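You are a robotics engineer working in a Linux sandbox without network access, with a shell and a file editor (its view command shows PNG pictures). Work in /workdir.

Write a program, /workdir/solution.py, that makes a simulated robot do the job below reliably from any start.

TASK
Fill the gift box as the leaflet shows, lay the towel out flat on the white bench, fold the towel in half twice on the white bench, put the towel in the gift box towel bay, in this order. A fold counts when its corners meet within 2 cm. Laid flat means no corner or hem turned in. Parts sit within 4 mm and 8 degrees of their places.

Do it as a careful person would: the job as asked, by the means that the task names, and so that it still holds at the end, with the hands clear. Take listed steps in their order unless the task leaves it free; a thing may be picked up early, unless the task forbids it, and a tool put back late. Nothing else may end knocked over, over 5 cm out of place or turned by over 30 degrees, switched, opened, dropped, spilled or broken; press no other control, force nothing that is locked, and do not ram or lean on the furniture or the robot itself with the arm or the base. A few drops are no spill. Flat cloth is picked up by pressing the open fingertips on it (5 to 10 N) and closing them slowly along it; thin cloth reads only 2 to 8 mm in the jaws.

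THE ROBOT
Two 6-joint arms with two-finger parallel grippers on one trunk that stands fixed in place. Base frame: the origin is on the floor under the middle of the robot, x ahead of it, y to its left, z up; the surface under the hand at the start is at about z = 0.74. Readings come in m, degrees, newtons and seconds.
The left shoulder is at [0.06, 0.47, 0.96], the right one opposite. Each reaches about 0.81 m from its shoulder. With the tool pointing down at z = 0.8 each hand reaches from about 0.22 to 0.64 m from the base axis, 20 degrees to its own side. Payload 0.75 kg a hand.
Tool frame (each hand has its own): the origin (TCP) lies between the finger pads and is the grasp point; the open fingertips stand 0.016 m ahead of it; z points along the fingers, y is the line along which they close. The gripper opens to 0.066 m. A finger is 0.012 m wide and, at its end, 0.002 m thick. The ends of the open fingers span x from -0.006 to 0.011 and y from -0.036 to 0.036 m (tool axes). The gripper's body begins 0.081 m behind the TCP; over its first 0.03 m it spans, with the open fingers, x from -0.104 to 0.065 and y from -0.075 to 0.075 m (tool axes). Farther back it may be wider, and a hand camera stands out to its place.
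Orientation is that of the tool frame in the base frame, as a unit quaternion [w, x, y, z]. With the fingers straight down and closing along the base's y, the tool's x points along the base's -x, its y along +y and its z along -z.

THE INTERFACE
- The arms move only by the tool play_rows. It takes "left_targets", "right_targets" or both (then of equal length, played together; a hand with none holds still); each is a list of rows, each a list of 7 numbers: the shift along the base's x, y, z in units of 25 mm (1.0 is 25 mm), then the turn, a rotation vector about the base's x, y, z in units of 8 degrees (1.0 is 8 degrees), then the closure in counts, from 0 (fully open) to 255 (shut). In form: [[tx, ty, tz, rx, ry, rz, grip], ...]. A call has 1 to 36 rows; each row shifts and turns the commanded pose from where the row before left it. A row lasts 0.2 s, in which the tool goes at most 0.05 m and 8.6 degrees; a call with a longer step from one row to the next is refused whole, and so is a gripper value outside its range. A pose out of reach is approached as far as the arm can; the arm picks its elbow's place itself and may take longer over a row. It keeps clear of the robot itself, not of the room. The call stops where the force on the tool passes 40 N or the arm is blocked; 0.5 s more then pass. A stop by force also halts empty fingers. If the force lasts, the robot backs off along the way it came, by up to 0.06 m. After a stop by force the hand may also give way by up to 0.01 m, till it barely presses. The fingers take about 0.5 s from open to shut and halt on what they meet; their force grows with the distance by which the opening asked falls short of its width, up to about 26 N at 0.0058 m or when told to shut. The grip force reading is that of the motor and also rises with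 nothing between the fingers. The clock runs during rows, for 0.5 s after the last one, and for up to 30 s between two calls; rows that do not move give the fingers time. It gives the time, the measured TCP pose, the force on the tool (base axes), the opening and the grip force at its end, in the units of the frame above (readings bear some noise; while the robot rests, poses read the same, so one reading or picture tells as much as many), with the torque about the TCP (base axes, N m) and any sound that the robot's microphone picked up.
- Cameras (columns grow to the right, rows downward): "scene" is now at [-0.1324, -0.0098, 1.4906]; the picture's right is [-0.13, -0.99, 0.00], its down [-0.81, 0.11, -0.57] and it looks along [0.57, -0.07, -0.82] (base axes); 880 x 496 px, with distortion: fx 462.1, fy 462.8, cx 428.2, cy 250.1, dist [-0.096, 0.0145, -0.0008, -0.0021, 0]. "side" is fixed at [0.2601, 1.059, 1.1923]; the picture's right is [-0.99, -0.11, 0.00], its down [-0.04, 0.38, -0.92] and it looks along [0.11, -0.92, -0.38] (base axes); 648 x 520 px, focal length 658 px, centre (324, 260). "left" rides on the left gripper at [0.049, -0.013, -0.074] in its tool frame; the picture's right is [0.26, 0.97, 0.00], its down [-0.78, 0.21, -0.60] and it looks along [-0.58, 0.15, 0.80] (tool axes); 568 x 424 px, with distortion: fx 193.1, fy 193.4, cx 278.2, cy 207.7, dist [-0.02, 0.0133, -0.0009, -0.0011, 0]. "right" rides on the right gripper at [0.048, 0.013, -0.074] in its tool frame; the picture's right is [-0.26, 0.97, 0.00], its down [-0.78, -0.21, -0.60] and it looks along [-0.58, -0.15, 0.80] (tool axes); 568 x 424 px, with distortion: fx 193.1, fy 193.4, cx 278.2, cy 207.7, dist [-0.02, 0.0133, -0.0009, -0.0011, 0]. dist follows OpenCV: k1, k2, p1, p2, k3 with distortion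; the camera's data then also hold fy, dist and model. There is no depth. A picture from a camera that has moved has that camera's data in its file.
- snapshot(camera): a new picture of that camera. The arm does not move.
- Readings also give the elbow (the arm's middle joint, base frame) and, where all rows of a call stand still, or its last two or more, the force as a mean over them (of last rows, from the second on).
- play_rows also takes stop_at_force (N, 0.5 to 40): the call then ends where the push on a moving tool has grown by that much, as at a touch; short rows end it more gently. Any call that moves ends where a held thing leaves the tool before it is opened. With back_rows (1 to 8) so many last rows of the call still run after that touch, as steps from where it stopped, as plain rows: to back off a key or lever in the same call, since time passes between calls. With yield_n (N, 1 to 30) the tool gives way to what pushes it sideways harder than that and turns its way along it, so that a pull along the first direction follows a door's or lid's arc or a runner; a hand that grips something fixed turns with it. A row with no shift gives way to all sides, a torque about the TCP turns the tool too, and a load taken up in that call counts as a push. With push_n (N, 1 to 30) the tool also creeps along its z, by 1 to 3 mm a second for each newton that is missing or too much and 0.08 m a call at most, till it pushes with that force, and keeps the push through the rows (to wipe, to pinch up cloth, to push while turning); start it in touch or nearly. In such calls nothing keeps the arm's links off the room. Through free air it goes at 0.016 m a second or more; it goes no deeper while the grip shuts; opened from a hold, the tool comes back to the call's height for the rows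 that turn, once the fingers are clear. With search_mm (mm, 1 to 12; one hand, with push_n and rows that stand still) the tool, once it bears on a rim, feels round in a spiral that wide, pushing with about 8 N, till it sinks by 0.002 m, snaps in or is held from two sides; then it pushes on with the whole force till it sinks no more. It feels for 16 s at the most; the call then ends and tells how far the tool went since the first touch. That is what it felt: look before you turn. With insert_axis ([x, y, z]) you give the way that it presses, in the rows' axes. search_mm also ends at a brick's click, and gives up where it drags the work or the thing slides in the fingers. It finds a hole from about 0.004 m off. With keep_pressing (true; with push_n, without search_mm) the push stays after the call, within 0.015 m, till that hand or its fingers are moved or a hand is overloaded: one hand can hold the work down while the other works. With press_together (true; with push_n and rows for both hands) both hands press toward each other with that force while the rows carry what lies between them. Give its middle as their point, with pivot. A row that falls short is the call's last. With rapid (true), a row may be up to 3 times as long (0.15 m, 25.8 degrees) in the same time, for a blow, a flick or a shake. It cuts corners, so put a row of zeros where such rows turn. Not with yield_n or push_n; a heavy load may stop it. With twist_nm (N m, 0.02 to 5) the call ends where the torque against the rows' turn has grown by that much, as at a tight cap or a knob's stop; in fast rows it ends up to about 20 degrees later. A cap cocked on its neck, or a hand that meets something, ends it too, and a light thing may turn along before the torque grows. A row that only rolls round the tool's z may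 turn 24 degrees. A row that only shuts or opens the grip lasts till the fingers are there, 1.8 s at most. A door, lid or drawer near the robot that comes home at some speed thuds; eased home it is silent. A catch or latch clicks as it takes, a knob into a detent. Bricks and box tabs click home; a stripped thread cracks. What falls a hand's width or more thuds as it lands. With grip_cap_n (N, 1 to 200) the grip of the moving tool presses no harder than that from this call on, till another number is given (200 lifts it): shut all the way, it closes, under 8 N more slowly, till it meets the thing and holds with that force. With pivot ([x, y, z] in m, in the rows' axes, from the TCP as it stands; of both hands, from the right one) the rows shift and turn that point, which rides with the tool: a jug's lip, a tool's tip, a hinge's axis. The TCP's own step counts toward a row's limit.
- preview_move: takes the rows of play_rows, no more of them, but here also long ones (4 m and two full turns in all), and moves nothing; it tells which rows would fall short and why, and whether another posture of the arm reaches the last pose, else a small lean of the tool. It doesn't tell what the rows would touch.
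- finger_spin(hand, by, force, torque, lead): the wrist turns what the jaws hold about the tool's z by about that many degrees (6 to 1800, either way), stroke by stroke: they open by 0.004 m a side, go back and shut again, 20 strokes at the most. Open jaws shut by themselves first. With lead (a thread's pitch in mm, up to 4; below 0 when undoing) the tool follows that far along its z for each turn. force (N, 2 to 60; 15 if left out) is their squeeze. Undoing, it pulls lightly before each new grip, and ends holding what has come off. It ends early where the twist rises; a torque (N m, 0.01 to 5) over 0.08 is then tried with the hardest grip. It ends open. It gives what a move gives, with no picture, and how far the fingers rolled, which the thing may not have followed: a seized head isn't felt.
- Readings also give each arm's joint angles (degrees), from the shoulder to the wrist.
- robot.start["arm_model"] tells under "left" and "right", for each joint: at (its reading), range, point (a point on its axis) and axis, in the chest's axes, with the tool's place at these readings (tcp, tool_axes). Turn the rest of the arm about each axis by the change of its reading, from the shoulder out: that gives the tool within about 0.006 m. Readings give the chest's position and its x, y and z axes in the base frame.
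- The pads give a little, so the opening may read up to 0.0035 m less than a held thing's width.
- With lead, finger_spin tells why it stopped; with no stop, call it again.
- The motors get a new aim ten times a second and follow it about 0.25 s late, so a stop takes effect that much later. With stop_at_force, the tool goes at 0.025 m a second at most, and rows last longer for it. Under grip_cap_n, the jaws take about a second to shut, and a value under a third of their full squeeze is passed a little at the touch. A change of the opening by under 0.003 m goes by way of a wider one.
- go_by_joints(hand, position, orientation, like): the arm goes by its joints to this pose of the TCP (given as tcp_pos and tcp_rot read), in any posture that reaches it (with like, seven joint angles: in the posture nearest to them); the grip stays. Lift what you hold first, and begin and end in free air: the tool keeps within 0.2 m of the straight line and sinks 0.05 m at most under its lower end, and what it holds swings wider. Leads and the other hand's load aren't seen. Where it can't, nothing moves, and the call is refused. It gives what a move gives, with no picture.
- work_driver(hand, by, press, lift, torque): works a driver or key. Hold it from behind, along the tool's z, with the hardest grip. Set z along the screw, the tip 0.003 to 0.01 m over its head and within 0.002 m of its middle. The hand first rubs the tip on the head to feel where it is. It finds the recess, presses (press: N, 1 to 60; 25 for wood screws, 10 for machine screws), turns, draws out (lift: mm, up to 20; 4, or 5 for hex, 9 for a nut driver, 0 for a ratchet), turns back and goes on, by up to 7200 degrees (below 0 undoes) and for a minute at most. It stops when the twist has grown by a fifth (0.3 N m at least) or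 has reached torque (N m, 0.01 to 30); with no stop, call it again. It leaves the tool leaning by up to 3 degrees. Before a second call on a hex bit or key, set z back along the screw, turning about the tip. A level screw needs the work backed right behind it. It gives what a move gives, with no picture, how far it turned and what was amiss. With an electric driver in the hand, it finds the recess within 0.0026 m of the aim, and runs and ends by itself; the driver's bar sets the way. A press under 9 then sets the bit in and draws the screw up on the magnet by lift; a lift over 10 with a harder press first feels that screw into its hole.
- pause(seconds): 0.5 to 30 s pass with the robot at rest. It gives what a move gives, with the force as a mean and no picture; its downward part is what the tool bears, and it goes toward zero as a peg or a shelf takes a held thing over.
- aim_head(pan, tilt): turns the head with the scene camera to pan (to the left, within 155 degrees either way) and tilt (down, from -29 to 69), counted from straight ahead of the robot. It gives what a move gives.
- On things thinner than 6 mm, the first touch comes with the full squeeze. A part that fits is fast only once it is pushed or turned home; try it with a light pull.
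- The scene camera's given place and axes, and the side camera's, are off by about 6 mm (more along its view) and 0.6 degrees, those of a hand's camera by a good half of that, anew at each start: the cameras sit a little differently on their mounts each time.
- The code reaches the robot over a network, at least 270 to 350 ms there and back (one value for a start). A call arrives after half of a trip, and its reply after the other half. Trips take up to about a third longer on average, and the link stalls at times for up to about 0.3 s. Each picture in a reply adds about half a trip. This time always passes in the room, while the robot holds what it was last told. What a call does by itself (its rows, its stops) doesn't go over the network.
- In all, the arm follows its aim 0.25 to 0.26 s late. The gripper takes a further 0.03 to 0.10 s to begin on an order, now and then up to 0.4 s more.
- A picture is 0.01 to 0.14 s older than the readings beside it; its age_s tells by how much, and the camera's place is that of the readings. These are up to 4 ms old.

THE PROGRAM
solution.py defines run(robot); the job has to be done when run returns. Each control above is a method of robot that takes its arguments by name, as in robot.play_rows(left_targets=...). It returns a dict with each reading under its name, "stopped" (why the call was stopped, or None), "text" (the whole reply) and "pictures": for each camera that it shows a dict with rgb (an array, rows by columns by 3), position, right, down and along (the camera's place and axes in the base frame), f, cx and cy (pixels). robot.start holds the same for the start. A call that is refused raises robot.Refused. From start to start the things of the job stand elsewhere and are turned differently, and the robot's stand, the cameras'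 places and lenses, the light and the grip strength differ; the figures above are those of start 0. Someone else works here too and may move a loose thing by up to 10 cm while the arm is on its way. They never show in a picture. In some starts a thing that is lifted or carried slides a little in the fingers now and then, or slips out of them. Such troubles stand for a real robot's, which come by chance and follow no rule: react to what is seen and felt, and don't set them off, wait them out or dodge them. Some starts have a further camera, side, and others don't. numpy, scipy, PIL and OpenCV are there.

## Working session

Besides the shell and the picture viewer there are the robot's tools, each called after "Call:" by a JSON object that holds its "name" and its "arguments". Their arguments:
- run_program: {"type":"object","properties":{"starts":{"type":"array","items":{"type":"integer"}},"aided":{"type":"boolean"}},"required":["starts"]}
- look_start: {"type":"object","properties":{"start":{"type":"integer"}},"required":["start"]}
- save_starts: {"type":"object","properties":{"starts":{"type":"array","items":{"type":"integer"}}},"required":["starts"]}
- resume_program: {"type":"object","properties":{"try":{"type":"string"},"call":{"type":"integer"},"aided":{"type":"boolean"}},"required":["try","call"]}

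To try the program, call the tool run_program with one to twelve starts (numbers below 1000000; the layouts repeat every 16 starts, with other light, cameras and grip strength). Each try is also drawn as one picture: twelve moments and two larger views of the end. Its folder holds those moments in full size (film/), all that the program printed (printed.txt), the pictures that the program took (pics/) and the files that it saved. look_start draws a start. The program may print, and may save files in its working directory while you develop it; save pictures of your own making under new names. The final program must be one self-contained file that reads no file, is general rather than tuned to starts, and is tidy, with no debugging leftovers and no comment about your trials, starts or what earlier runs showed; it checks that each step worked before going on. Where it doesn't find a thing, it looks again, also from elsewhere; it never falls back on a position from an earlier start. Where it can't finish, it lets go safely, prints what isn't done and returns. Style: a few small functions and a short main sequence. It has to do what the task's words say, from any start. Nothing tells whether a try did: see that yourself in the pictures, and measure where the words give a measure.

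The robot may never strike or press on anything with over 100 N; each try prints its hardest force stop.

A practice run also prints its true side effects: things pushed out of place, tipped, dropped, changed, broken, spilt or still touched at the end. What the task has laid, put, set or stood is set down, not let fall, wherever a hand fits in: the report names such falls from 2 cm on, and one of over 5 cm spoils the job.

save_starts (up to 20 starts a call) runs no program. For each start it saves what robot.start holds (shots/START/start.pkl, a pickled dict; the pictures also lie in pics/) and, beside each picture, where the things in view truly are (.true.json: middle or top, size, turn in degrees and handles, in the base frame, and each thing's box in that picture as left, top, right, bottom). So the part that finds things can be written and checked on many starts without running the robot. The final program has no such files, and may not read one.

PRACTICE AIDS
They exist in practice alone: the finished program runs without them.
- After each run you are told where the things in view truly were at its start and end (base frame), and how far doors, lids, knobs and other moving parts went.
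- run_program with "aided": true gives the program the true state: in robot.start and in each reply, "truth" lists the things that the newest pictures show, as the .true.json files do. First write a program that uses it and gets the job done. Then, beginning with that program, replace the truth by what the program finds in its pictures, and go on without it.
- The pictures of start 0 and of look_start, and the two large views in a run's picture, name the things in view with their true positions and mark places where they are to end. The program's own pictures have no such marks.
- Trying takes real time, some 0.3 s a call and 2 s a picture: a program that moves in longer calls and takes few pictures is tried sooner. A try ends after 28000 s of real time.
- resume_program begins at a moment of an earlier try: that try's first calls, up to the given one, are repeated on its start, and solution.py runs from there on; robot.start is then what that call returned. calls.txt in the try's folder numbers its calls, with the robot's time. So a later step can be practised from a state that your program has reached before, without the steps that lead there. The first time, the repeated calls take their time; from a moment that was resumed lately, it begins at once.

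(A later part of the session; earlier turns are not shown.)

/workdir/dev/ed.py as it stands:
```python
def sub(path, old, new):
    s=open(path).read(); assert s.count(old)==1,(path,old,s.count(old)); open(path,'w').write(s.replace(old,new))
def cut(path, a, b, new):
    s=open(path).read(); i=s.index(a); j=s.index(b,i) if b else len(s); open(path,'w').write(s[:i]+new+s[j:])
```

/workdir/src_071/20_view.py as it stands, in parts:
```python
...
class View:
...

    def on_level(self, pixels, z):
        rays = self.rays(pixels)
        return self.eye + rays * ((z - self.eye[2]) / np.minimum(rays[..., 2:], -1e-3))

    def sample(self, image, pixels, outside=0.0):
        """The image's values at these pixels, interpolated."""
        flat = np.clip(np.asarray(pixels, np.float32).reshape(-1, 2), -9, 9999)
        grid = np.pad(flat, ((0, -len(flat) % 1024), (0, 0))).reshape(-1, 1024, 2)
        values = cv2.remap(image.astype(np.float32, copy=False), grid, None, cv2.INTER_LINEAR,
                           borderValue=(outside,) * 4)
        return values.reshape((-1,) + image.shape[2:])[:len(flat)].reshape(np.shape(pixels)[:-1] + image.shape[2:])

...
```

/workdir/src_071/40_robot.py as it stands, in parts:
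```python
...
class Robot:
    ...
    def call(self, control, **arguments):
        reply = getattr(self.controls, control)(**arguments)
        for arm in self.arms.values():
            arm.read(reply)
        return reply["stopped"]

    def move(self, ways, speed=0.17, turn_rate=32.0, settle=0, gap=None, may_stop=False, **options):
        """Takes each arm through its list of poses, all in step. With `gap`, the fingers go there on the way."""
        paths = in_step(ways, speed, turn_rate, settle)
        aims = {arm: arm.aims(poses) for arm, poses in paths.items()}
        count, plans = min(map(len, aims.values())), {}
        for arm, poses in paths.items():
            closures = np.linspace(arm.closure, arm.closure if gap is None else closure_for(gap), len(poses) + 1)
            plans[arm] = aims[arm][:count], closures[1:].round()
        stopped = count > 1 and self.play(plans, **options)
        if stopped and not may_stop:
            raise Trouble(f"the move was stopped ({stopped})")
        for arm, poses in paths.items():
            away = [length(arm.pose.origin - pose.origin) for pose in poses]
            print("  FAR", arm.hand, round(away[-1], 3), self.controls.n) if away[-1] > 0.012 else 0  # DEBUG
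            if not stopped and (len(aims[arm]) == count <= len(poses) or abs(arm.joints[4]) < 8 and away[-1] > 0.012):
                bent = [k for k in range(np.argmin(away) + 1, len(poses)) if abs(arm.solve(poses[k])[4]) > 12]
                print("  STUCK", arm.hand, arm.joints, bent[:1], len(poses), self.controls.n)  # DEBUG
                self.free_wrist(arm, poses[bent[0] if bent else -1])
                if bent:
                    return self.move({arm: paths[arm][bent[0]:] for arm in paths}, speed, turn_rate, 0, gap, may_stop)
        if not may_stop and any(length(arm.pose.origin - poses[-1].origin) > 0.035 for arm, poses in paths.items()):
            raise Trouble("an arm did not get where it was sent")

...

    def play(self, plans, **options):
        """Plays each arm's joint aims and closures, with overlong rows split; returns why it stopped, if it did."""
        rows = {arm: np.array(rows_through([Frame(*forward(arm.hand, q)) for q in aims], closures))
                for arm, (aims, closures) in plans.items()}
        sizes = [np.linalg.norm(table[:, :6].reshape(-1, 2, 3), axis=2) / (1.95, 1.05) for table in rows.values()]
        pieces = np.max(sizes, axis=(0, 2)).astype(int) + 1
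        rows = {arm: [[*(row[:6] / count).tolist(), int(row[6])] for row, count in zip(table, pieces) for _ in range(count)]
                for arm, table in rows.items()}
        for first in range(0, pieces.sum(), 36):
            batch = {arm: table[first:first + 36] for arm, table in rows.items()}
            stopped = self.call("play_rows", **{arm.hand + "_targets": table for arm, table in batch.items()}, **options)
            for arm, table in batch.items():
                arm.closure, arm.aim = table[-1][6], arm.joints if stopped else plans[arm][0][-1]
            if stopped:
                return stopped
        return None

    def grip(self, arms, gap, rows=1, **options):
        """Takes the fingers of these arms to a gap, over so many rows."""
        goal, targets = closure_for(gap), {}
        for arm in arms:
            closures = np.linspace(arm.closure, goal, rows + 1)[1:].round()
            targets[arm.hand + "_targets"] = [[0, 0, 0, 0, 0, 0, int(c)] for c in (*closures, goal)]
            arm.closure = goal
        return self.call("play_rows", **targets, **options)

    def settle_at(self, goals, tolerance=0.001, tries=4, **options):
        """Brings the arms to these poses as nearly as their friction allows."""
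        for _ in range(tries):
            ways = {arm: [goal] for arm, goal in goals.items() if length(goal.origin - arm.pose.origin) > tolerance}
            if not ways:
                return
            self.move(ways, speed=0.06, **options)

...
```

```bash
cd /workdir && PYTHONPATH=dev python3 - <<'E'
from ed import *
p='src/40_robot.py'
sub(p,'may_stop=False, **options):','may_stop=False):')
sub(p,'self.play(plans, **options)','self.play(plans)')
sub(p,'def play(self, plans, **options):','def play(self, plans):')
sub(p,'for arm, table in batch.items()}, **options)','for arm, table in batch.items()})')
sub(p,'rows=1, **options):','rows=1):')
sub(p,'return self.call("play_rows", **targets, **options)','self.call("play_rows", **targets)')
sub(p,'def settle_at(self, goals, tolerance=0.001, tries=4, **options):','def settle_at(self, goals, tolerance, tries):')
sub(p,'self.move(ways, speed=0.06, **options)','self.move(ways, speed=0.06)')
cut('src/20_view.py','    def on_level(','    def sample(','')
E
python3 build.py final; grep -n "settle_at\|= *robot.grip\|if robot.grip" solution.py | cut -c1-150; sed -n '/^class Hold/,/^# -.*handling cloth/p' solution.py; awk 'length>125 {print NR": "length}' solution.py
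```

```text
836:    def settle_at(self, goals, tolerance, tries):
1242:    robot.settle_at({arm: goal}, 0.0015, 2)
1245:        robot.settle_at({arm: holding_pose(kind, frame, axes)}, 0.002, 2)
class Hold:
    """A part in the fingers: its frame in tool axes, the tool's lean on it, and its edges as they first showed."""
    arm: Arm
    kind: Kind
    frame: Frame
    lean: float
    edges: tuple = None

    def check(self):
        if not 2 * self.kind.sections[-1][0] - 0.005 < self.arm.gap < 2 * self.kind.radius + 0.002:
            raise Trouble(f"the {self.kind.name} is not in the fingers")


@dataclass(order=True)
class Carry:
    """A way to move a part: its cost, the tool's lean on the part, and the tool's axes where it takes and puts it."""
    cost: float
    lean: float = field(compare=False)
    take: np.ndarray = field(compare=False)
    put: np.ndarray = field(compare=False)
    arm: Arm = field(compare=False)
    goal: Frame = field(compare=False)


def on_bench(frame):
    return frame.axes[2, 2] > 0.999 and frame.origin[2] < BENCH + 0.001


def holding_pose(kind, frame, axes):
    """The tool, turned to these axes, with its pads on a part."""
    return Frame(frame.place([0, 0, kind.held_at]) - axes @ [PAD_MIDDLE, 0, 0.007], axes)


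def tool_for(held, goal, like):
    """The tool's pose that brings a held part to the goal, with the fingers closing the same way as in `like`."""
    axes = goal.axes @ rot("z", bearing(like[:, 1] @ goal.axes) - bearing(held.axes[1])) @ held.axes.T
    return Frame(goal.origin - axes @ held.origin, axes)


def best_grip(arm, kind, frame, lean, play, obstacles):
    """The cost and the pose of the roomiest grip on a part with this lean to its axis; None if there is none."""
    points, options = gripper_points(arm.hand, min(2 * kind.radius + play, FULL_GAP)), []
    for heading in range(0, 360, 10):
        pose = holding_pose(kind, frame, frame.axes @ tool(heading, lean))
        if arm.reaches(pose, 1.5) and arm.bend(pose) > 12 and arm.reaches(at_height(pose, OVER_PARTS + 0.06), 1.5):
            room = obstacles.room(pose.place(points))
            if room:
                options.append((abs(arm.solve(pose)[5]) / 100 + (4, 1.5, 0.5, 0)[room - 1], pose))
    return min(options, key=lambda option: option[0], default=None)


def easy_way(arm, start, goal):
    poses = [shifted(arm.between(start, goal, share), 0.04 * UP) for share in np.linspace(0, 1, 12)]
    return all(arm.reaches(pose) and arm.bend(pose) > 8 for pose in poses)


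def plan_carry(arms, kind, start, goals, obstacles, leans):
    """The best way in which one of these arms takes a part to one of the goals, the first ones preferred; or None."""
    options = []
    for arm, lean in itertools.product(arms, leans):
        take = best_grip(arm, kind, start, lean, 0.022, obstacles)
        for rank, goal in enumerate(goals if take else ()):
            put = best_grip(arm, kind, goal, lean, 0.008, obstacles)
            if put and easy_way(arm, take[1], put[1]):
                cost = take[0] + put[0] + (max(abs(lean) - 8, 4) / 18) ** 2 + 0.15 * rank
                options.append(Carry(cost, lean, take[1].axes, put[1].axes, arm, goal))
    return min(options, default=None)


def plan_packing(robot, bench, kind, start, obstacles):
    return on_bench(start) and plan_carry([robot.right], kind, start, [bench.pocket(kind)], obstacles, PACKING_LEANS)


def free_spots(bench, kind):
    """Frames for a part that stands on a free spot which both arms reach, the best first."""
    free, grid = depth_in(bench.area & (bench.heights(kind) == 0)), Plan.grid()
    reach = np.maximum(*(np.linalg.norm(grid - shoulder(hand)[:2], axis=2) for hand in SIDE))
    worth = np.minimum(free, 0.09) - 0.6 * np.maximum(reach, 0.55) - 9 * (free < 0.045)
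    return [level_frame(xy) for xy, _ in itertools.islice(peaks(worth, 16), 12)]


def lying_on(spot, kind, heading):
    """The frame of a part that lies on a spot with its foot toward the heading."""
    turn = rot("z", heading)
    return Frame(spot.origin + turn @ [kind.height / 2, 0, kind.radius], turn @ rot("y", -90))


def locate_part(robot, arm, kind, guess, reach, spread):
    """Finds an upright part near the guess with the hand's camera."""
    view = robot.look(arm.hand)
    frame, score = search_part(view, kind, guess, reach, 0.001 + reach / 30, view.robot_mask)
    frame, share, _ = fit_part(view, kind, frame, spread, view.robot_mask)
    if score + share < 0.9:
        raise Trouble(f"the {kind.name} is not where it was seen")
    return frame


def centred(kind, held):
    """How a part that stands so between the open fingers sits once they have shut on it, in tool axes."""
    axis = unit(held.axes[:, 2] * [1, 0, 1])
    return Frame(held.place([0, 0, kind.held_at]) * [1, 0, 1] - kind.held_at * axis,
                 np.array([np.cross([0, 1, 0], axis), [0, 1, 0], axis]).T)


def fingers_before(view, kind):
    return view.robot_mask if kind.colour is None else view.robot_mask & (view.likeness(kind.colour) < 0.3)


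def refit_held(view, hold):
    """The held part's frame in tool axes, brought a little nearer to what the view shows."""
    pose, spread = hold.arm.pose, (0.0005, 0.0005, 0.0005, 0.4, 0.4, 1e-3)
    return pose.relate(fit_part(view, hold.kind, pose.carry(hold.frame), spread, fingers_before(view, hold.kind), (2, 2))[0])


def trace_edges(view, hold):
    """Notes where the held part's edges show, so that a later view can tell whether it has slid."""
    hold.frame = refit_held(view, hold)
    frame = hold.arm.pose.carry(hold.frame)
    points, tangents, outward = part_outline(hold.kind, frame.local(view.eye))
    outline = frame.place(points), tangents @ frame.axes.T, outward @ frame.axes.T
    edges, _, good = find_edges(view, part_image(view, hold.kind), outline, 5, fingers_before(view, hold.kind), 0.025)
    seen = view.eye + view.rays(edges) * np.linalg.norm(outline[0] - view.eye, axis=1, keepdims=True)
    if good.sum() > 10:
        hold.edges = frame.local(seen)[good], tangents[good], outward[good]


def follow_slide(view, hold):
    """Corrects the held part's frame if it has plainly slid or swung in the fingers."""
    if hold.edges is None:
        return
    pose, frames = hold.arm.pose, []
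    before = pose.carry(hold.frame)
    pivot = before.place([0, 0, hold.kind.held_at])
    slides = SLIDES[SLIDES[:, 1] > (-0.014 if hold.arm.gap > 2 * hold.kind.radius - 0.0035 else -1)]
    for swing, slide in slides:
        turn = turned(swing * pose.axes[:, 1])
        frames.append(Frame(pivot + turn @ (before.origin - pivot) + slide * UP, turn @ before.axes))
    size = np.abs(slides) @ (0.003, 4)
    scores = edge_scores(view, *outline_in(view, hold.edges, frames)).mean(1) - size
    if scores.max() > scores[size < 0.011].max() + 0.08:
        hold.frame = pose.relate(frames[np.argmax(scores)])


def pick_part(robot, bench, kind, carry):
    """Grips a part. One that stands on the bench is looked at from above, and again between the fingers."""
    arm, axes, frame, standing = carry.arm, carry.take, bench.parts[kind], on_bench(bench.parts[kind])
    robot.park(robot.other(arm))
    robot.travel(arm, at_height(holding_pose(kind, frame, axes), OVER_PARTS), OVER_PARTS + 0.02, settle=1,
                 gap=min(2 * kind.radius + 0.022, FULL_GAP))
    if standing:
        frame = level_frame(locate_part(robot, arm, kind, frame, 0.015, (0.002, 0.002, 0.0007, 0.3, 0.3, 1e-3)).origin)
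    goal = holding_pose(kind, frame, axes)
    robot.move({arm: [at_height(goal, arm.pose.origin[2] - 0.004), goal]}, speed=0.06)
    robot.settle_at({arm: goal}, 0.0015, 2)
    if standing:
        frame = locate_part(robot, arm, kind, frame, 0.006, (0.002, 0.002, 0.003, 1, 1, 1e-3))
        robot.settle_at({arm: holding_pose(kind, frame, axes)}, 0.002, 2)
    hold = Hold(arm, kind, centred(kind, arm.pose.relate(frame)), carry.lean)
    robot.grip([arm], 0.0, rows=3)
    hold.check()
    bench.hold = hold
    del bench.parts[kind]
    trace_edges(robot.look(arm.hand), hold)


def carry_part(robot, bench, goal, like):
    """Carries the held part in stages, just clear of what lies on the way, till it hangs over the goal."""
    hold, arm, obstacles = bench.hold, bench.hold.arm, Obstacles(bench.heights())
    for _ in range(20):
        gap, points = arm.gap, np.vstack([gripper_points(arm.hand, arm.gap), part_hull(hold.kind, hold.frame)])
        way = obstacles.way_over(arm, tool_for(hold.frame, goal, like), points)
        stage = way if len(way) < 16 else way[:11]
        robot.move({arm: stage}, speed=0.12)
        hold.check()
        if abs(arm.gap - gap) > 0.002:
            follow_slide(robot.look(arm.hand), hold)
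        elif stage is way:
            return
    raise Trouble(f"the {hold.kind.name} could not be carried")


def let_go_of_part(robot, bench):
    hold, bench.hold = bench.hold, None
    robot.grip([hold.arm], 2 * hold.kind.radius + 0.008)
    robot.move({hold.arm: [at_height(hold.arm.pose, OVER_PARTS)]}, speed=0.1)


def stand_part(robot, bench, spot, like):
    """Carries the held part to a spot on the bench and sets it down."""
    hold, arm = bench.hold, bench.hold.arm
    carry_part(robot, bench, spot, like)
    follow_slide(robot.look(arm.hand), hold)
    for height, speed in ((0.015, 0.06), (0.005, 0.04), (-0.001, 0.03), (-0.001, 0.03)):
        robot.move({arm: [tool_for(hold.frame, shifted(spot, height * UP), like)]}, speed=speed)
    foot = arm.pose.place(hold.frame.origin)
    if foot[2] > spot.origin[2] + 0.012:
        raise Trouble(f"the {hold.kind.name} did not get down to the bench")
    bench.parts[hold.kind] = Frame(at(foot, spot.origin[2]), spot.axes)
    let_go_of_part(robot, bench)


def set_part_aside(robot, bench):
    """Sets the part that is still in the fingers down on a free spot; upright, if the hand can."""
    hold, obstacles = bench.hold, Obstacles(bench.heights())
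    hold.check()
    spots = [spot for spot in free_spots(bench, hold.kind) if length((spot.origin - hold.arm.pose.origin)[:2]) > 0.03]
    for spot in spots + [lying_on(spot, hold.kind, 0) for spot in spots]:
        put = best_grip(hold.arm, hold.kind, spot, hold.lean, 0.008, obstacles)
        if put and easy_way(hold.arm, hold.arm.pose, put[1]):
            return stand_part(robot, bench, spot, put[1].axes)
    raise Trouble(f"there is no free spot for the {hold.kind.name}")


def plan_relay(robot, bench, kind, obstacles):
    """The way to a spot from which the right hand can pack the part; for one that lies, maybe to a better way of lying."""
    arms, start = robot.arms.values(), bench.parts[kind]
    onward = [(carry, spot) for spot in free_spots(bench, kind) if (carry := plan_packing(robot, bench, kind, spot, obstacles))]
    spots = [spot for _, spot in sorted(onward, key=lambda option: option[0].lean // 16)]
    carry = plan_carry(arms, kind, start, spots, obstacles, RELAY_LEANS)
    if carry or on_bench(start):
        return carry
    lying = [frame for spot in spots[:4] for heading in (0, 45, -45) for frame in [lying_on(spot, kind, heading)]
             if plan_carry(arms, kind, frame, spots[:4], obstacles, RELAY_LEANS)]
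    return plan_carry(arms, kind, start, lying, obstacles, RELAY_LEANS)
# ---------------------------------------------------------------- filling the box

ASIDES = 0.002 * np.array([(0, 0), (0, 0), (1, 0), (-1, 0), (0, 1), (0, -1), (2, 0), (-2, 0)])  # ahead, sideways


def see_box(view, bench, hulls):
    """The box as this view shows it."""
    hidden, guess = view.covered_by(*bench.hulls(), *hulls), level_frame(bench.box.origin, bench.box.heading)
    box, share, edges = fit_box(view, guess, (0.004, 0.004, 0.003, 0.7, 0.7, 1.5), (8, 6, 4, 3, 2), hidden)
    if share < 0.5 or len(edges[0]) < 14:
        raise Trouble("the gift box is not where it was seen")
    return box


def line_up(robot, bench, like, aside):
    """Brings the held part's foot just over its pocket by the hand's camera; returns its frame in tool axes."""
    hold, arm, bias = bench.hold, bench.hold.arm, np.zeros(3)
    for look in range(7):
        view = robot.look(arm.hand)
        follow_slide(view, hold)
        seen = refit_held(view, hold)
        bench.box = see_box(view, bench, [part_hull(hold.kind, arm.pose.carry(seen), 0.002)])
        goal = shifted(bench.pocket(hold.kind), aside @ [np.cross(like[:, 1], UP), like[:, 1]])
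        off = goal.local(arm.pose.place(seen.origin))
        if length(off[:2]) < 0.0012 + 0.0002 * look and POCKET_DEPTH < off[2] < POCKET_DEPTH + 0.009:
            break
        for _ in range(3):
            robot.move({arm: [tool_for(seen, goal.moved(np.r_[bias + (POCKET_DEPTH + height) * UP, 0, 0, 0]), like)
                              for height in (0.016, 0.005)]}, speed=0.04)
            off = goal.local(arm.pose.place(seen.origin)) * [1, 1, 0]
            if length(off) < 0.001:
                break
            bias = np.clip(bias - 0.6 * off, -0.003, 0.003)
    return seen


def lower_part(robot, arm, pocket, held):
    """Lowers the part in small steps, pressing on nothing; tells whether it got to the pocket's floor."""
    start = arm.pose
    first = pocket.local(start.place(held.origin))[2]
    for height in np.r_[POCKET_DEPTH + np.arange(0.001, -0.007, -0.0015), np.arange(0.009, -0.003, -0.0035)]:
        robot.move({arm: [shifted(start, (height - first) * pocket.axes[:, 2])]}, speed=0.02)
        reached = pocket.local(arm.pose.place(held.origin))
        if reached[2] > height + 0.0028:
            break
    return reached[2] < 0.006


def insert_part(robot, bench, like):
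    """Puts the held part in its pocket; where it meets the rim, lifts it and tries again a little aside."""
    arm, kind = bench.hold.arm, bench.hold.kind
    for aside in ASIDES:
        seen = line_up(robot, bench, like, aside)
        if lower_part(robot, arm, bench.pocket(kind), seen):
            return bench.hold.check()
        below = bench.pocket(kind).local(arm.pose.place(seen.origin))[2]
        robot.move({arm: [shifted(arm.pose, (POCKET_DEPTH + 0.014 - below) * UP)]}, speed=0.04)
    raise Trouble(f"the {kind.name} does not go into its pocket")


def in_pocket(view, bench, kind):
    """Whether this view shows the part down in its pocket."""
    pocket = bench.pocket(kind)
    nearer = [hull for hull in bench.hulls(kind) if length(hull.mean(0) - view.eye) < length(pocket.origin - view.eye)]
    hidden = fingers_before(view, kind) | view.covered_by(*nearer)
    down, up = (search_part(view, kind, shifted(pocket, z * UP), 0.003, 0.001, hidden)[1] for z in (0, POCKET_DEPTH))
    return down > max(up, 0.45)


def views_of(robot, place):
    """Two close views of a place, from either side, by the nearer hand."""
    arm, views = robot.right if place[1] < 0.03 else robot.left, []
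    robot.park(robot.other(arm))
    for turn in (-40, 40):
        poses = [Frame(at(place, BENCH + 0.02) - 0.15 * axes[:, 2], axes)
                 for lean in range(20, 46, 5) for axes in [tool(arm.azimuth(place) + turn * (1 - lean / 70), lean)]]
        poses.append(Frame(at(place, BENCH + 0.17), tool(arm.azimuth(place) + turn)))
        pose = next((pose for pose in poses if arm.reaches(pose, 2) and arm.bend(pose) > 12), None)
        if pose:
            robot.travel(arm, pose, OVER_PARTS + 0.02, settle=1, gap=FULL_GAP)
            views.append(robot.look(arm.hand))
    return views


def rested(kind, frame, heights):
    """The frame, set upright if it is nearly so, and lifted out of the bench or the box's floor."""
    middle = frame.place([0, 0, kind.height / 2])
    floor = BENCH + BOX_FLOOR * heights[Plan.area(middle + 0.004 * ring(6))].any()
    if frame.axes[2, 2] > 0.94:
        frame = level_frame(middle, z=BENCH if floor == BENCH else middle[2] - kind.height / 2)
    return shifted(frame, max(floor - part_hull(kind, frame)[:, 2].min(), 0) * UP)


def seek_part(robot, bench, kind):
    """Looks closely for a part that may stand or lie anywhere, and notes it as packed if it is in its pocket."""
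    bench.parts.pop(kind, None)
    allowed = bench.area & (Plan.grid()[..., 0] < bench.front + 0.56) & ~(grown(bench.tray_area(), 4) & (kind is CANDLE))
    pocket, heights = bench.pocket(kind), bench.heights()
    for place in (*part_candidates(bench.view, kind, allowed)[:2], bench.lost, pocket.origin):
        views = views_of(robot, place)
        frame = views and (kind.colour and fit_silhouette(views, kind, place) or search_raised(views, kind, place, heights))
        if frame:
            if length(pocket.local(frame.place([0, 0, kind.height / 2]))[:2]) < 0.007 and frame.axes[2, 2] > 0.99:
                bench.box = see_box(views[-1], bench, [part_hull(kind, pocket, 0.002)])
                if in_pocket(views[-1], bench, kind):
                    return bench.packed.add(kind)
            bench.parts[kind] = rested(kind, frame, heights)
            return
    raise Trouble(f"the {kind.name} is not to be seen")


def pack_part(robot, bench, kind):
    """Takes a part to its pocket, by way of a nearer spot if need be. After a failure it is first sought anew."""
    if kind in bench.tried or kind not in bench.parts:
        seek_part(robot, bench, kind)
    bench.tried.add(kind)
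    if kind in bench.packed:
        return
    obstacles = Obstacles(bench.heights(kind))
    for relays in itertools.count():
        if carry := plan_packing(robot, bench, kind, bench.parts[kind], obstacles):
            break
        relay = relays < 3 and plan_relay(robot, bench, kind, obstacles)
        if not relay:
            raise Trouble(f"neither hand has a way to take the {kind.name}")
        pick_part(robot, bench, kind, relay)
        stand_part(robot, bench, relay.goal, relay.put)
    pick_part(robot, bench, kind, carry)
    carry_part(robot, bench, carry.goal, carry.put)
    insert_part(robot, bench, carry.put)
    let_go_of_part(robot, bench)
    if not in_pocket(robot.look("right"), bench, kind):
        raise Trouble(f"the {kind.name} does not seem to sit in its pocket")
    bench.packed.add(kind)


# ---------------------------------------------------------------- handling cloth
981: 127
1014: 132
1066: 133
1305: 128
1604: 132
1650: 136
2002: 127
2016: 129
2031: 147
2032: 128
2112: 127
```

```bash
cd /workdir && awk 'length>124 {print NR": "$0}' solution.py; sed -n '/^def fit_part/,/^# -.*moving the robot/p' solution.py | tail -n +4 | head -215
```

```text
954:         lifts = np.array([(self.tops(placed, -1) - placed[:, 2]).max() for placed in (pose.place(points) for pose in poses)])
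981:         frame, score = find_standing(view, kind, allowed & ~grown(bench.tray_area(), 4) if kind is CANDLE else allowed, hidden)
1014:     spread = np.concatenate([[0.005] * 3 + [0.5] * 3] + [[1.5] * 6 + [0.003] * 3 + [0.3] * 3] * 2 + [[0.02, 0.02, 3]] * len(things))
1048:     if length(bench.box.origin - things["box"].origin) > 0.004 or abs(wrap(bench.box.heading - things["box"].heading)) > 1.5:
1066:     _, share, edges = fit_box(view, things["box"], (0.01, 0.01, 0.01, 2, 2, 2), (14, 14, 10, 7, 4, 3, 2)[0 if rough else 3:], hidden)
1200:     return pose.relate(fit_part(view, hold.kind, pose.carry(hold.frame), spread, fingers_before(view, hold.kind), (2, 2))[0])
1305:     onward = [(carry, spot) for spot in free_spots(bench, kind) if (carry := plan_packing(robot, bench, kind, spot, obstacles))]
1506:         if press(robot, {arm: way[first:] for arm, way in ways.items()}, [*map(closure_for, gaps[first:]), 255, 255], force):
1604:               | (plan > 0) & grooves(view, BENCH + floor + layers * LAYER) & (depth_in(inside) > (0.024, 0.024, 0.04)[folds])).sum()
1650:     robot.move({arm: [reaching(arm, fingertips(arm) + out * way + up * UP, arm.pose.axes) for out, up in ((0.008, 0.012), (0.01, 0.05))]
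1655:     """Opens tilted fingers off the hem that lies on the lower one, and draws them out steeply so as not to drag it along."""
1658:     robot.move({arm: [reaching(arm, fingertips(arm) + 0.035 * way + 0.08 * UP, arm.pose.axes)] for arm, way in ways.items()},
1917:         robot.move({arm: [reaching(arm, np.array([site[0] + x, middle + (diagonal / 2 - 0.007) * SIDE[arm.hand], BENCH + z]),
2002: ASIDE = {1: (-0.001, -0.007, 0), 2: (0.003, -0.003, 0)}  # by layers: makes up for the outer layer's longer way round the folds
2016:     points = at(fingertips(arm), BENCH + LAYER) + steps[:, None, None] * way + np.arange(0.007, stretch, 0.001)[:, None] * beside
2031:         robot.move({arm: [reaching(arm, at(goal.place([inset, 0, 0]) + ASIDE[layers] + (leads[arm] * (height > low) - back) * way, BENCH + height),
2032:                                    axes[arm]) for back, height in steps] for arm, goal in goals.items()}, speed=speed, settle=1)
2112:     walls = [bench.box.place([(*end, z) for end in ends for z in (0.02, BOX_HEIGHT)]) for ends in zip(rim, np.roll(rim, 1, 0))]


def outline_in(view, outline, frames):
    """Where an outline falls in the picture at each of these frames, and its normals there."""
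    points, tangents, outward = outline
    origins, axes = np.array([f.origin for f in frames]), np.array([f.axes.T for f in frames])
    return image_normals(view, origins[:, None] + points @ axes, tangents @ axes, outward @ axes)


def edge_scores(view, pixels, normals):
    """From 0 to 1, how plainly a sharp edge runs through each of these pixels."""
    shades = np.sqrt(np.maximum(view.colours, 0))
    across = np.stack([view.sample(shades, pixels + k * normals) for k in (-3, -1, 1, 3)])
    step = np.linalg.norm(across[2] - across[1], axis=-1)
    ramp = np.linalg.norm(across[3] - across[0], axis=-1)
    return np.clip(np.minimum(step, 1.7 * step - 0.45 * ramp) / 0.05, 0, 1)


def part_scores(view, kind, frames, hidden=False):
    """How well a part's outline and colour show at each of these frames, from 0 to 1."""
    pixels, normals = outline_in(view, part_outline(kind, frames[len(frames) // 2].local(view.eye)), frames)
    score = edge_scores(view, pixels, normals)
    if kind.colour is None:
        score *= view.sample(view.hsv[..., 1] < 0.16, pixels - 3 * normals)
    else:
        like = view.likeness(kind.colour)
        inside, outside = view.sample(like, pixels - 2 * normals), view.sample(like, pixels + 2 * normals)
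        score = 0.4 * score + 0.6 * inside * (1 - 0.6 * outside)
    seen = view.sample(hidden | np.zeros(view.rgb.shape[:2], bool), pixels, 1.0) == 0
    return (score * seen).sum(1) / np.maximum(seen.sum(1), 0.6 * seen.shape[1])


def search_part(view, kind, guess, reach, step, hidden=False):
    """The best of the places around `guess`, shifted level, and its score."""
    shifts = np.arange(-reach, reach + step / 2, step)
    frames = [Frame(guess.origin + [x, y, 0], guess.axes) for x in shifts for y in shifts]
    scores = part_scores(view, kind, frames, hidden)
    return frames[int(np.argmax(scores))], float(scores.max())


class Plan:
    """A grid on the bench as seen from above: rows run along x, columns along y."""
    CELL, CORNER, SHAPE = 0.0025, np.array([0.12, -0.78]), (330, 624)

    @classmethod
    def cells(cls, xy):
        """As picture coordinates: column, row."""
        return ((np.asarray(xy)[..., :2] - cls.CORNER) / cls.CELL)[..., ::-1]

    @classmethod
    def places(cls, cells):
        return cls.CORNER + np.asarray(cells, float)[..., ::-1] * cls.CELL

    @classmethod
    def grid(cls):
        return cls.places(np.stack(np.meshgrid(np.arange(cls.SHAPE[1]), np.arange(cls.SHAPE[0])), -1))

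    @classmethod
    def of(cls, view, image, z=BENCH):
        """The image as it would lie on the level z."""
        return view.sample(image, view.project(np.dstack([cls.grid(), np.full(cls.SHAPE, z)])))

    @classmethod
    def area(cls, points):
        """The mask of these points' convex hull."""
        mask = np.zeros(cls.SHAPE, np.uint8)
        cv2.fillConvexPoly(mask, cv2.convexHull(cls.cells(points).round().astype(np.int32)), 1)
        return mask > 0


def peaks(worth, apart):
    """The places and values of a plan's peaks, the highest first, at least so many cells apart."""
    worth = worth.astype(np.float32)
    while True:
        _, peak, _, cell = cv2.minMaxLoc(worth)
        cv2.circle(worth, cell, apart, -99, -1)
        yield Plan.places(cell), peak


def find_box(view, hidden=False):
    """The box anywhere on the bench, or None."""
    red = Plan.of(view, view.likeness(BOX_COLOUR), BENCH + 0.8 * BOX_HEIGHT)
    red = cv2.resize(red, None, fx=0.5, fy=0.5, interpolation=cv2.INTER_AREA)
    offsets = (np.stack(np.meshgrid(np.arange(-48, 49), np.arange(-48, 49), indexing="ij"), -1)) * 2 * Plan.CELL
    found = []
    for heading in range(0, 360, 5):
        x, y = np.moveaxis(offsets @ rot("z", heading)[:2, :2], -1, 0)
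        depth = np.minimum(BOX_HALF[0] - np.abs(x), BOX_HALF[1] - np.abs(y))
        walls = (np.abs(depth) < 0.008) | ((depth > 0) & (np.abs(x - np.mean(DIVIDER)) < 0.008))
        match = cv2.filter2D(red, -1, np.where(walls, 1.0, -0.15 * (depth > 0)).astype(np.float32),
                             borderType=cv2.BORDER_CONSTANT)
        _, score, _, cell = cv2.minMaxLoc(match)
        found.append((score, heading, Plan.places(2 * np.array(cell) + 0.5)))
    fits = [fit_box(view, level_frame(xy, heading), (0.01, 0.01, 0.004, 0.4, 0.4, 4), (6, 4, 3, 2), hidden)
            for _, heading, xy in sorted(found, key=lambda f: -f[0])[:3]]
    best = max(fits, key=lambda fit: fit[1])
    return best if best[1] > 0.55 else None


def bench_mask(view):
    """The part of the plan that is the white bench, with whatever stands on it."""
    hsv = Plan.of(view, view.hsv)
    pale = opened((hsv[..., 2] > 0.62) & (hsv[..., 1] < 0.11), 2)
    middle = Plan.area(np.array([(0.3, -0.15), (0.3, 0.2), (0.6, 0.2), (0.6, -0.15)]))
    return Plan.area(Plan.places(pixels_of(max(blobs(pale), key=lambda part: (part & middle).sum()))))


def bright_discs(view, radius, z):
    """For each place of the plan, how much a pale disc on the level z stands out there on all sides."""
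    grey = cv2.GaussianBlur(Plan.of(view, view.colours.min(2), z), (0, 0), 0.8)
    total = np.zeros(Plan.SHAPE, np.float32)
    for way in ring(20)[:, :2] / Plan.CELL:
        inside, outside = (np.roll(grey, np.round(r * way).astype(int), (0, 1)) for r in (radius - 0.005, radius + 0.005))
        total += np.clip((inside - outside) / 0.05, -1, 1) * (inside > 0.6) / 20
    return total


def part_candidates(view, kind, allowed):
    """Places of the plan where a part may be: patches of its colour, or for a white one, its bright lid."""
    if kind.colour is None:
        evidence = bright_discs(view, kind.radius, BENCH + kind.height) * allowed
    else:
        evidence = cv2.GaussianBlur(Plan.of(view, view.likeness(kind.colour), BENCH + kind.height / 2) * allowed,
                                    (0, 0), 5)
    return [xy for xy, peak in itertools.islice(peaks(evidence, 16), 5) if peak > 0.1]


def find_standing(view, kind, allowed, hidden=False):
    """An upright part anywhere in the allowed part of the plan: its frame and score."""
    found = [search_part(view, kind, level_frame(xy), 0.021 if kind.colour else 0.006, 0.003, hidden)
             for xy in part_candidates(view, kind, allowed)]
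    if not found:
        return None, 0.0
    return search_part(view, kind, max(found, key=lambda f: f[1])[0], 0.003, 0.001, hidden)


def search_raised(views, kind, near, heights):
    """An upright part near a place, on whatever stands there or in any pocket; None if the views don't show it."""
    steps = np.arange(-0.06, 0.061, 0.003)
    places = near[:2] + np.array(list(itertools.product(steps, steps)))
    levels = views[0].sample(heights, Plan.cells(places))
    frames = [level_frame(xy, z=BENCH + z) for xy, level in zip(places, levels) for z in {level, min(level, BOX_FLOOR)}]
    scores = np.mean([part_scores(view, kind, frames, view.robot_mask) for view in views], 0)
    return frames[int(np.argmax(scores))] if scores.max() > 0.4 else None


def fit_silhouette(views, kind, near):
    """A coloured part in any attitude near a place, by how far its colour reaches each way; None if it isn't there."""
    fan, extents = ring(16)[:, :2].T, {}
    for view in views:
        around = view.covered_by(block_hull(level_frame(near), (0.07, 0.07), 0.09))
        patches = blobs(opened(view.likeness(kind.colour) > 0.5, 2) & around, 60)
        if len(patches) == 0:
            return None
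        extents[view] = (pixels_of(sum(p for p in patches if p.sum() > 0.12 * patches[0].sum())) @ fan).max(0) + 0.5

    def frame_at(x):
        axes = turned([*x[3:], 0])
        return Frame(at(near, BENCH) + x[:3] / 1000 - axes[:, 2] * kind.height / 2, axes)

    def misses(x):
        hull = part_hull(kind, frame_at(x))
        beyond = np.concatenate([(view.project(hull) @ fan).max(0) - extent for view, extent in extents.items()])
        return np.r_[beyond * np.where(beyond > 0, 0.6, 1), 1000 * min(hull[:, 2].min() - BENCH, 0)]

    starts = [(0, 0, 500 * kind.height, 0, 0)] + [(0, 0, 1000 * kind.radius, *turn[:2]) for turn in 90 * ring(6)]
    best = min((least_squares(misses, start, loss="soft_l1", max_nfev=40) for start in starts), key=lambda fit: fit.cost)
    return frame_at(best.x) if best.cost < 20 * len(views) else None


def fit_rectangle(evidence, half):
    """The level frame of the rectangle of this size that holds the most evidence in the plan, and its mean there."""
    coarse = cv2.resize(evidence.astype(np.float32), None, fx=0.5, fy=0.5, interpolation=cv2.INTER_AREA)
    span = np.arange(-round(length(half) / Plan.CELL / 2) - 3, round(length(half) / Plan.CELL / 2) + 4)
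    offsets, found = np.stack(np.meshgrid(span, span, indexing="ij"), -1) * 2 * Plan.CELL, []
    for heading in range(-90, 90, 2):
        depth = (half - np.abs(offsets @ rot("z", heading)[:2, :2])).min(2)
        shape = np.clip(0.5 + depth / 0.02, 0, 1).astype(np.float32)
        _, score, _, cell = cv2.minMaxLoc(cv2.filter2D(coarse, -1, shape / shape.sum(), borderType=cv2.BORDER_CONSTANT))
        found.append((score, heading, Plan.places(2 * np.array(cell) + 0.5)))
    score, heading, xy = max(found, key=lambda f: f[0])
    return level_frame(xy, heading), score


def find_tray(view):
    """The towel's tray, or None."""
    orange = view.likeness(TRAY_COLOUR)
    unknown = view.robot_mask | grown(view.likeness(TOWEL_COLOUR) > 0.3, 2)
    frame, score = fit_rectangle(Plan.of(view, (2 * orange - 1) * ~unknown, BENCH + TRAY_HEIGHT / 2), TRAY_HALF)
    return frame if score > 0.15 else None


# ---------------------------------------------------------------- moving the robot
```

```bash
cd /workdir && grep -v '# DEBUG' src/45_bench.py; grep -v '# DEBUG' src/50_parts.py | head -24
```

```text
# ---------------------------------------------------------------- what is on the bench

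FINGER_EDGES = (  # of the right hand's open fingers as its camera sees them, in mm: from, to, outward
    ((-1.8, 33, 16), (-5.8, 33, -25), (-1, -1, 0)), ((7.5, 35, 16), (13.4, 47, -12), (1, 1, 0)),
    ((-2, 33, 16.4), (7.5, 33, 16.4), (0, -1, 1)), ((-0.9, -33, 16), (-9.3, -33, -25), (-1, 1, 0)),
    ((7.8, -35, 16), (13.5, -47, -12), (1, -1, 0)), ((-2, -33, 15.2), (7.5, -33, 15.2), (0, 1, 1)))
HEAD = {"pan": 0, "tilt": 46}


class Bench:
    """Where things were last seen."""

    def __init__(self):
        self.view = self.box = self.tray = self.tray_home = self.front = self.hold = None
        self.area = self.towel = np.zeros(Plan.SHAPE, bool)
        self.parts, self.packed, self.tried, self.lost = {}, set(), set(), np.array([0.4, 0.0])
        self.laid_anew = False

    def pocket(self, kind):
        return Frame(self.box.place(at(kind.pocket, BOX_FLOOR)), self.box.axes)

    def standing(self):
        return {**self.parts, **{kind: self.pocket(kind) for kind in self.packed}}

    def tray_area(self):
        return Plan.area(block_hull(self.tray, TRAY_HALF, 0)) if self.tray else np.zeros(Plan.SHAPE, bool)

    def hulls(self, without=None):
        return [part_hull(kind, frame, 0.002) for kind, frame in self.standing().items() if kind != without]

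    def heights(self, without=None, towel=True):
        """The height above the bench of whatever stands at each place of the plan."""
        heights = np.maximum(TRAY_HEIGHT * self.tray_area(), 0.085 * towel * self.towel).astype(np.float32)
        x, y, _ = np.moveaxis(self.box.local(np.dstack([Plan.grid(), np.full(Plan.SHAPE, BENCH)])), -1, 0)
        depth = np.minimum(BOX_HALF[0] - np.abs(x), BOX_HALF[1] - np.abs(y))
        wall = (depth < 0.005) | (np.abs(x - np.mean(DIVIDER)) < 0.003)
        box = np.where(wall, BOX_HEIGHT, np.where(x > DIVIDER[1], INSERT_TOP, BOX_FLOOR))
        heights = np.where(depth > -0.001, box, heights).astype(np.float32)
        for kind, frame in self.standing().items():
            for hull in np.split(part_hull(kind, frame), len(kind.sections)) * (kind != without):
                heights = np.maximum(heights, Plan.area(hull) * np.float32(hull[:, 2].max() - BENCH))
        return heights


class Obstacles:
    """A height map, widened by several margins."""
    MARGINS = (1, 3, 5, 8)

    def __init__(self, heights):
        self.maps = [BENCH + cv2.dilate(heights, disc(margin)) for margin in self.MARGINS]

    def tops(self, points, grade):
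        column, row = np.clip(Plan.cells(points).round().astype(int), 0, np.array(Plan.SHAPE[::-1]) - 1).T
        return self.maps[grade][row, column]

    def room(self, points, headroom=0.002):
        """By how many of the margins these points keep clear: 0 if they don't."""
        return sum(bool(np.all(points[:, 2] - self.tops(points, grade) > headroom)) for grade in range(len(self.maps)))

    def way_over(self, arm, goal, points):
        """Poses in small steps from here to over the goal, at which these points of the tool pass just clear of all."""
        start = arm.pose
        count = max(length((goal.origin - start.origin)[:2]) / 0.01, length(turn_between(start.axes, goal.axes)) / 4)
        poses = [at_height(arm.between(start, goal, share), 0.0) for share in np.linspace(0, 1, int(count) + 2)]
        lifts = np.array([(self.tops(placed, -1) - placed[:, 2]).max() for placed in (pose.place(points) for pose in poses)])
        slopes = 0.01 * np.abs(np.subtract.outer(range(len(poses)), range(len(poses))))
        return [at_height(pose, z + 0.02) for pose, z in zip(poses, (lifts - slopes).max(1))]


def towel_area(view, bench, height):
    """The part of the plan that the towel covers, if its outline lies at this height."""
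    teal = (Plan.of(view, view.likeness(TOWEL_COLOUR), BENCH + height) > 0.5) & grown(bench.area, 30)
    parts = blobs(closed(opened(teal, 1), 2), 600)
    return parts[0] if parts else np.zeros(Plan.SHAPE, bool)


def survey(robot, bench):
    """Looks over the bench for the box, the tray, the towel and the parts; returns the view."""
    robot.park()
    view = bench.view = robot.look("scene")
    found = find_box(view, view.covered_by(*(part_hull(kind, bench.pocket(kind), 0.003) for kind in bench.packed)))
    if found is None:
        raise Trouble("the gift box is not to be seen")
    bench.box = level_frame(found[0].origin, found[0].heading)
    bench.area = bench_mask(view)
    bench.front = Plan.grid()[bench.area & (np.abs(Plan.grid()[..., 1]) < 0.1)][:, 0].min()
    bench.tray, bench.towel = find_tray(view) or bench.tray, towel_area(view, bench, 0.02)
    allowed = bench.area & (Plan.grid()[..., 0] < bench.front + 0.56) & ~Plan.area(block_hull(bench.box, BOX_HALF, 0))
    bench.parts = {}
    for kind in sorted(set(LEAFLET) - bench.packed, key=lambda kind: (kind.colour is None, kind.name)):
        hidden = view.covered_by(*bench.hulls()) if kind.colour is None else False
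        frame, score = find_standing(view, kind, allowed & ~grown(bench.tray_area(), 4) if kind is CANDLE else allowed, hidden)
        if score > (0.5 if kind.colour else 0.68):
            bench.parts[kind] = frame
    return view


def finger_shift(arm, view):
    """How far the hand's camera sits from where it is given, judged by the open fingers; None if unclear."""
    pose, pieces = arm.pose, []
    for line in np.array(FINGER_EDGES, float) * [0.001, -0.001 * SIDE[arm.hand], 0.001]:
        for share in np.linspace(0.2, 0.85, 12 if length(line[1] - line[0]) > 0.02 else 4):
            pieces.append((line[0] + share * (line[1] - line[0]), unit(line[1] - line[0]), unit(line[2])))
    outline, image = tuple(np.array(column) for column in zip(*pieces)), np.sqrt(np.clip(view.colours.max(2), 0, 0.5))
    frame, share, _ = fit_frame(view, image, pose, lambda eye: outline, (0.003,) * 3 + (1e-4,) * 3, (14, 10, 6, 3, 2),
                                np.zeros(image.shape), 0.04)
    return arm.mount[:3] - pose.local(frame.origin) if share > 0.7 else None


def viewing_poses(arm, bench):
    """Poses in varied postures from which the hand's camera sees the box and, from the left, the parts."""
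    middle = bench.box.origin
    if arm.hand == "right":
        ways = [(middle[:2] + shift, turn, lean, z) for shift, turn, lean, z in (
            ((-0.08, -0.05), -35, 5, 0.93), ((-0.02, 0.05), 55, 10, 0.9), ((-0.06, 0.12), -70, -5, 0.9))]
        ways.append(((0.36, -0.04), -95, 20, 0.9))
    else:
        ways = [((0.52, 0.1), -65, 20, 0.9), ((0.33, -0.05), 0, 10, 0.9), ((0.32, 0.16), 0, 10, 0.97)]
    poses = [Frame(at(xy, z), tool(arm.azimuth(np.array(xy)) + turn, lean)) for xy, turn, lean, z in ways]
    return [pose for pose in poses if arm.reaches(pose)]


def adjust(robot, sightings, things, fingers):
    """Finds the errors of joints and cameras, and the things' places, that best explain all the sightings."""
    spread = np.concatenate([[0.005] * 3 + [0.5] * 3] + [[1.5] * 6 + [0.003] * 3 + [0.3] * 3] * 2 + [[0.02, 0.02, 3]] * len(things))
    first = dict(things)

    def misses(x):
        robot.head_error, robot.left.offsets, robot.left.mount, robot.right.offsets, robot.right.mount = (
            (x * spread)[:30].reshape(5, 6))
        for name, (dx, dy, turn) in zip(first, (x * spread)[30:].reshape(-1, 3)):
            things[name] = level_frame(first[name].origin[:2] + (dx, dy), first[name].heading + turn * (name == "box"))
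        terms = [x] + [(arm.mount[:3] - shift) / 0.0008 for arm, shift in fingers.items()]
        for view, seen in sightings:
            robot.aligned(view)
            for name, (points, pixels, normals) in seen.items():
                miss = ((view.project(things[name].place(points)) - pixels) * normals).sum(1)
                terms.append(np.arcsinh(miss / 0.5) * min(1.0, math.sqrt(80 / len(miss))))
        return np.concatenate(terms)

    return float(np.median(np.abs(misses(least_squares(misses, np.zeros(len(spread)), max_nfev=25).x))))


def calibrate(robot, bench):
    """Brings both arms and the three cameras into agreement by looking at the box and the parts from each."""
    views, fingers = [survey(robot, bench)], {}
    for arm in (robot.right, robot.left):
        shifts = []
        for pose in viewing_poses(arm, bench):
            robot.travel(arm, pose, BENCH + 0.16, settle=1, gap=FULL_GAP)
            views.append(robot.look(arm.hand))
            shifts += [shift for shift in [finger_shift(arm, views[-1])] if shift is not None]
        if shifts:
            fingers[arm] = np.median(shifts, axis=0)
            arm.mount = np.r_[fingers[arm], 0, 0, 0]
        robot.park(arm)
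    things = {"box": bench.box, **bench.parts}
    survey(robot, bench)
    if length(bench.box.origin - things["box"].origin) > 0.004 or abs(wrap(bench.box.heading - things["box"].heading)) > 1.5:
        raise Trouble("the gift box was moved while it was looked at")
    things = {name: frame for name, frame in things.items()
              if name == "box" or name in bench.parts and length(bench.parts[name].origin - frame.origin) < 0.004}
    for rough in (True, False):
        sightings = [(view, things_in(robot.aligned(view), things, rough)) for view in views]
        miss = adjust(robot, sightings, things, fingers)
    telling = [view.camera for view, seen in sightings if "box" in seen or len(seen) > 1]
    if miss > 0.8 or min(map(telling.count, SIDE)) < 2:
        raise Trouble("the cameras' views do not agree")
    bench.box = things.pop("box")
    survey(robot, bench)


def things_in(view, things, rough):
    """The edges of the box and of the coloured parts in this view; they are sought more widely while `rough`."""
    hulls = {name: part_hull(name, frame, 0.008 if rough else 0.003) for name, frame in things.items() if name != "box"}
    hidden, seen = view.covered_by(*hulls.values()), {}
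    _, share, edges = fit_box(view, things["box"], (0.01, 0.01, 0.01, 2, 2, 2), (14, 14, 10, 7, 4, 3, 2)[0 if rough else 3:], hidden)
    if share > 0.6 and len(edges[0]) > 60:
        seen["box"] = edges
    for kind in hulls:
        away = length(things[kind].origin - view.eye)
        if kind.colour and (away < 0.36 or view.camera == "scene"):
            nearer = [hull for other, hull in hulls.items() if length(things[other].origin - view.eye) < away and not rough]
            hidden = view.robot_mask | view.covered_by(*nearer)
            guess, score = search_part(view, kind, things[kind], *((0.04, 0.0025) if rough else (0.006, 0.0015)), hidden)
            _, share, edges = fit_part(view, kind, guess, (0.002,) * 3 + (2 if rough else 0.5,) * 3, hidden)
            if score > 0.55 and share > 0.55 and len(edges[0]) > 25:
                seen[kind] = edges
    return seen


# ---------------------------------------------------------------- moving a part

OVER_PARTS = BENCH + 0.115  # a TCP at this height passes over every part
PACKING_LEANS, RELAY_LEANS = (0, 8, 15, 20, 25, 30), (0, 10, 20, 30, 35, 40, 46, 52, 58, -46, -58, 70, 90, -90)
SLIDES = np.array(list(itertools.product(np.arange(-24, 24.1, 1.5), np.arange(-0.036, 0.0051, 0.001))))  # degrees, m


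@dataclass
class Hold:
    """A part in the fingers: its frame in tool axes, the tool's lean on it, and its edges as they first showed."""
    arm: Arm
    kind: Kind
    frame: Frame
    lean: float
    edges: tuple = None

    def check(self):
        if not 2 * self.kind.sections[-1][0] - 0.005 < self.arm.gap < 2 * self.kind.radius + 0.002:
            raise Trouble(f"the {self.kind.name} is not in the fingers")


@dataclass(order=True)
class Carry:
    """A way to move a part: its cost, the tool's lean on the part, and the tool's axes where it takes and puts it."""
```

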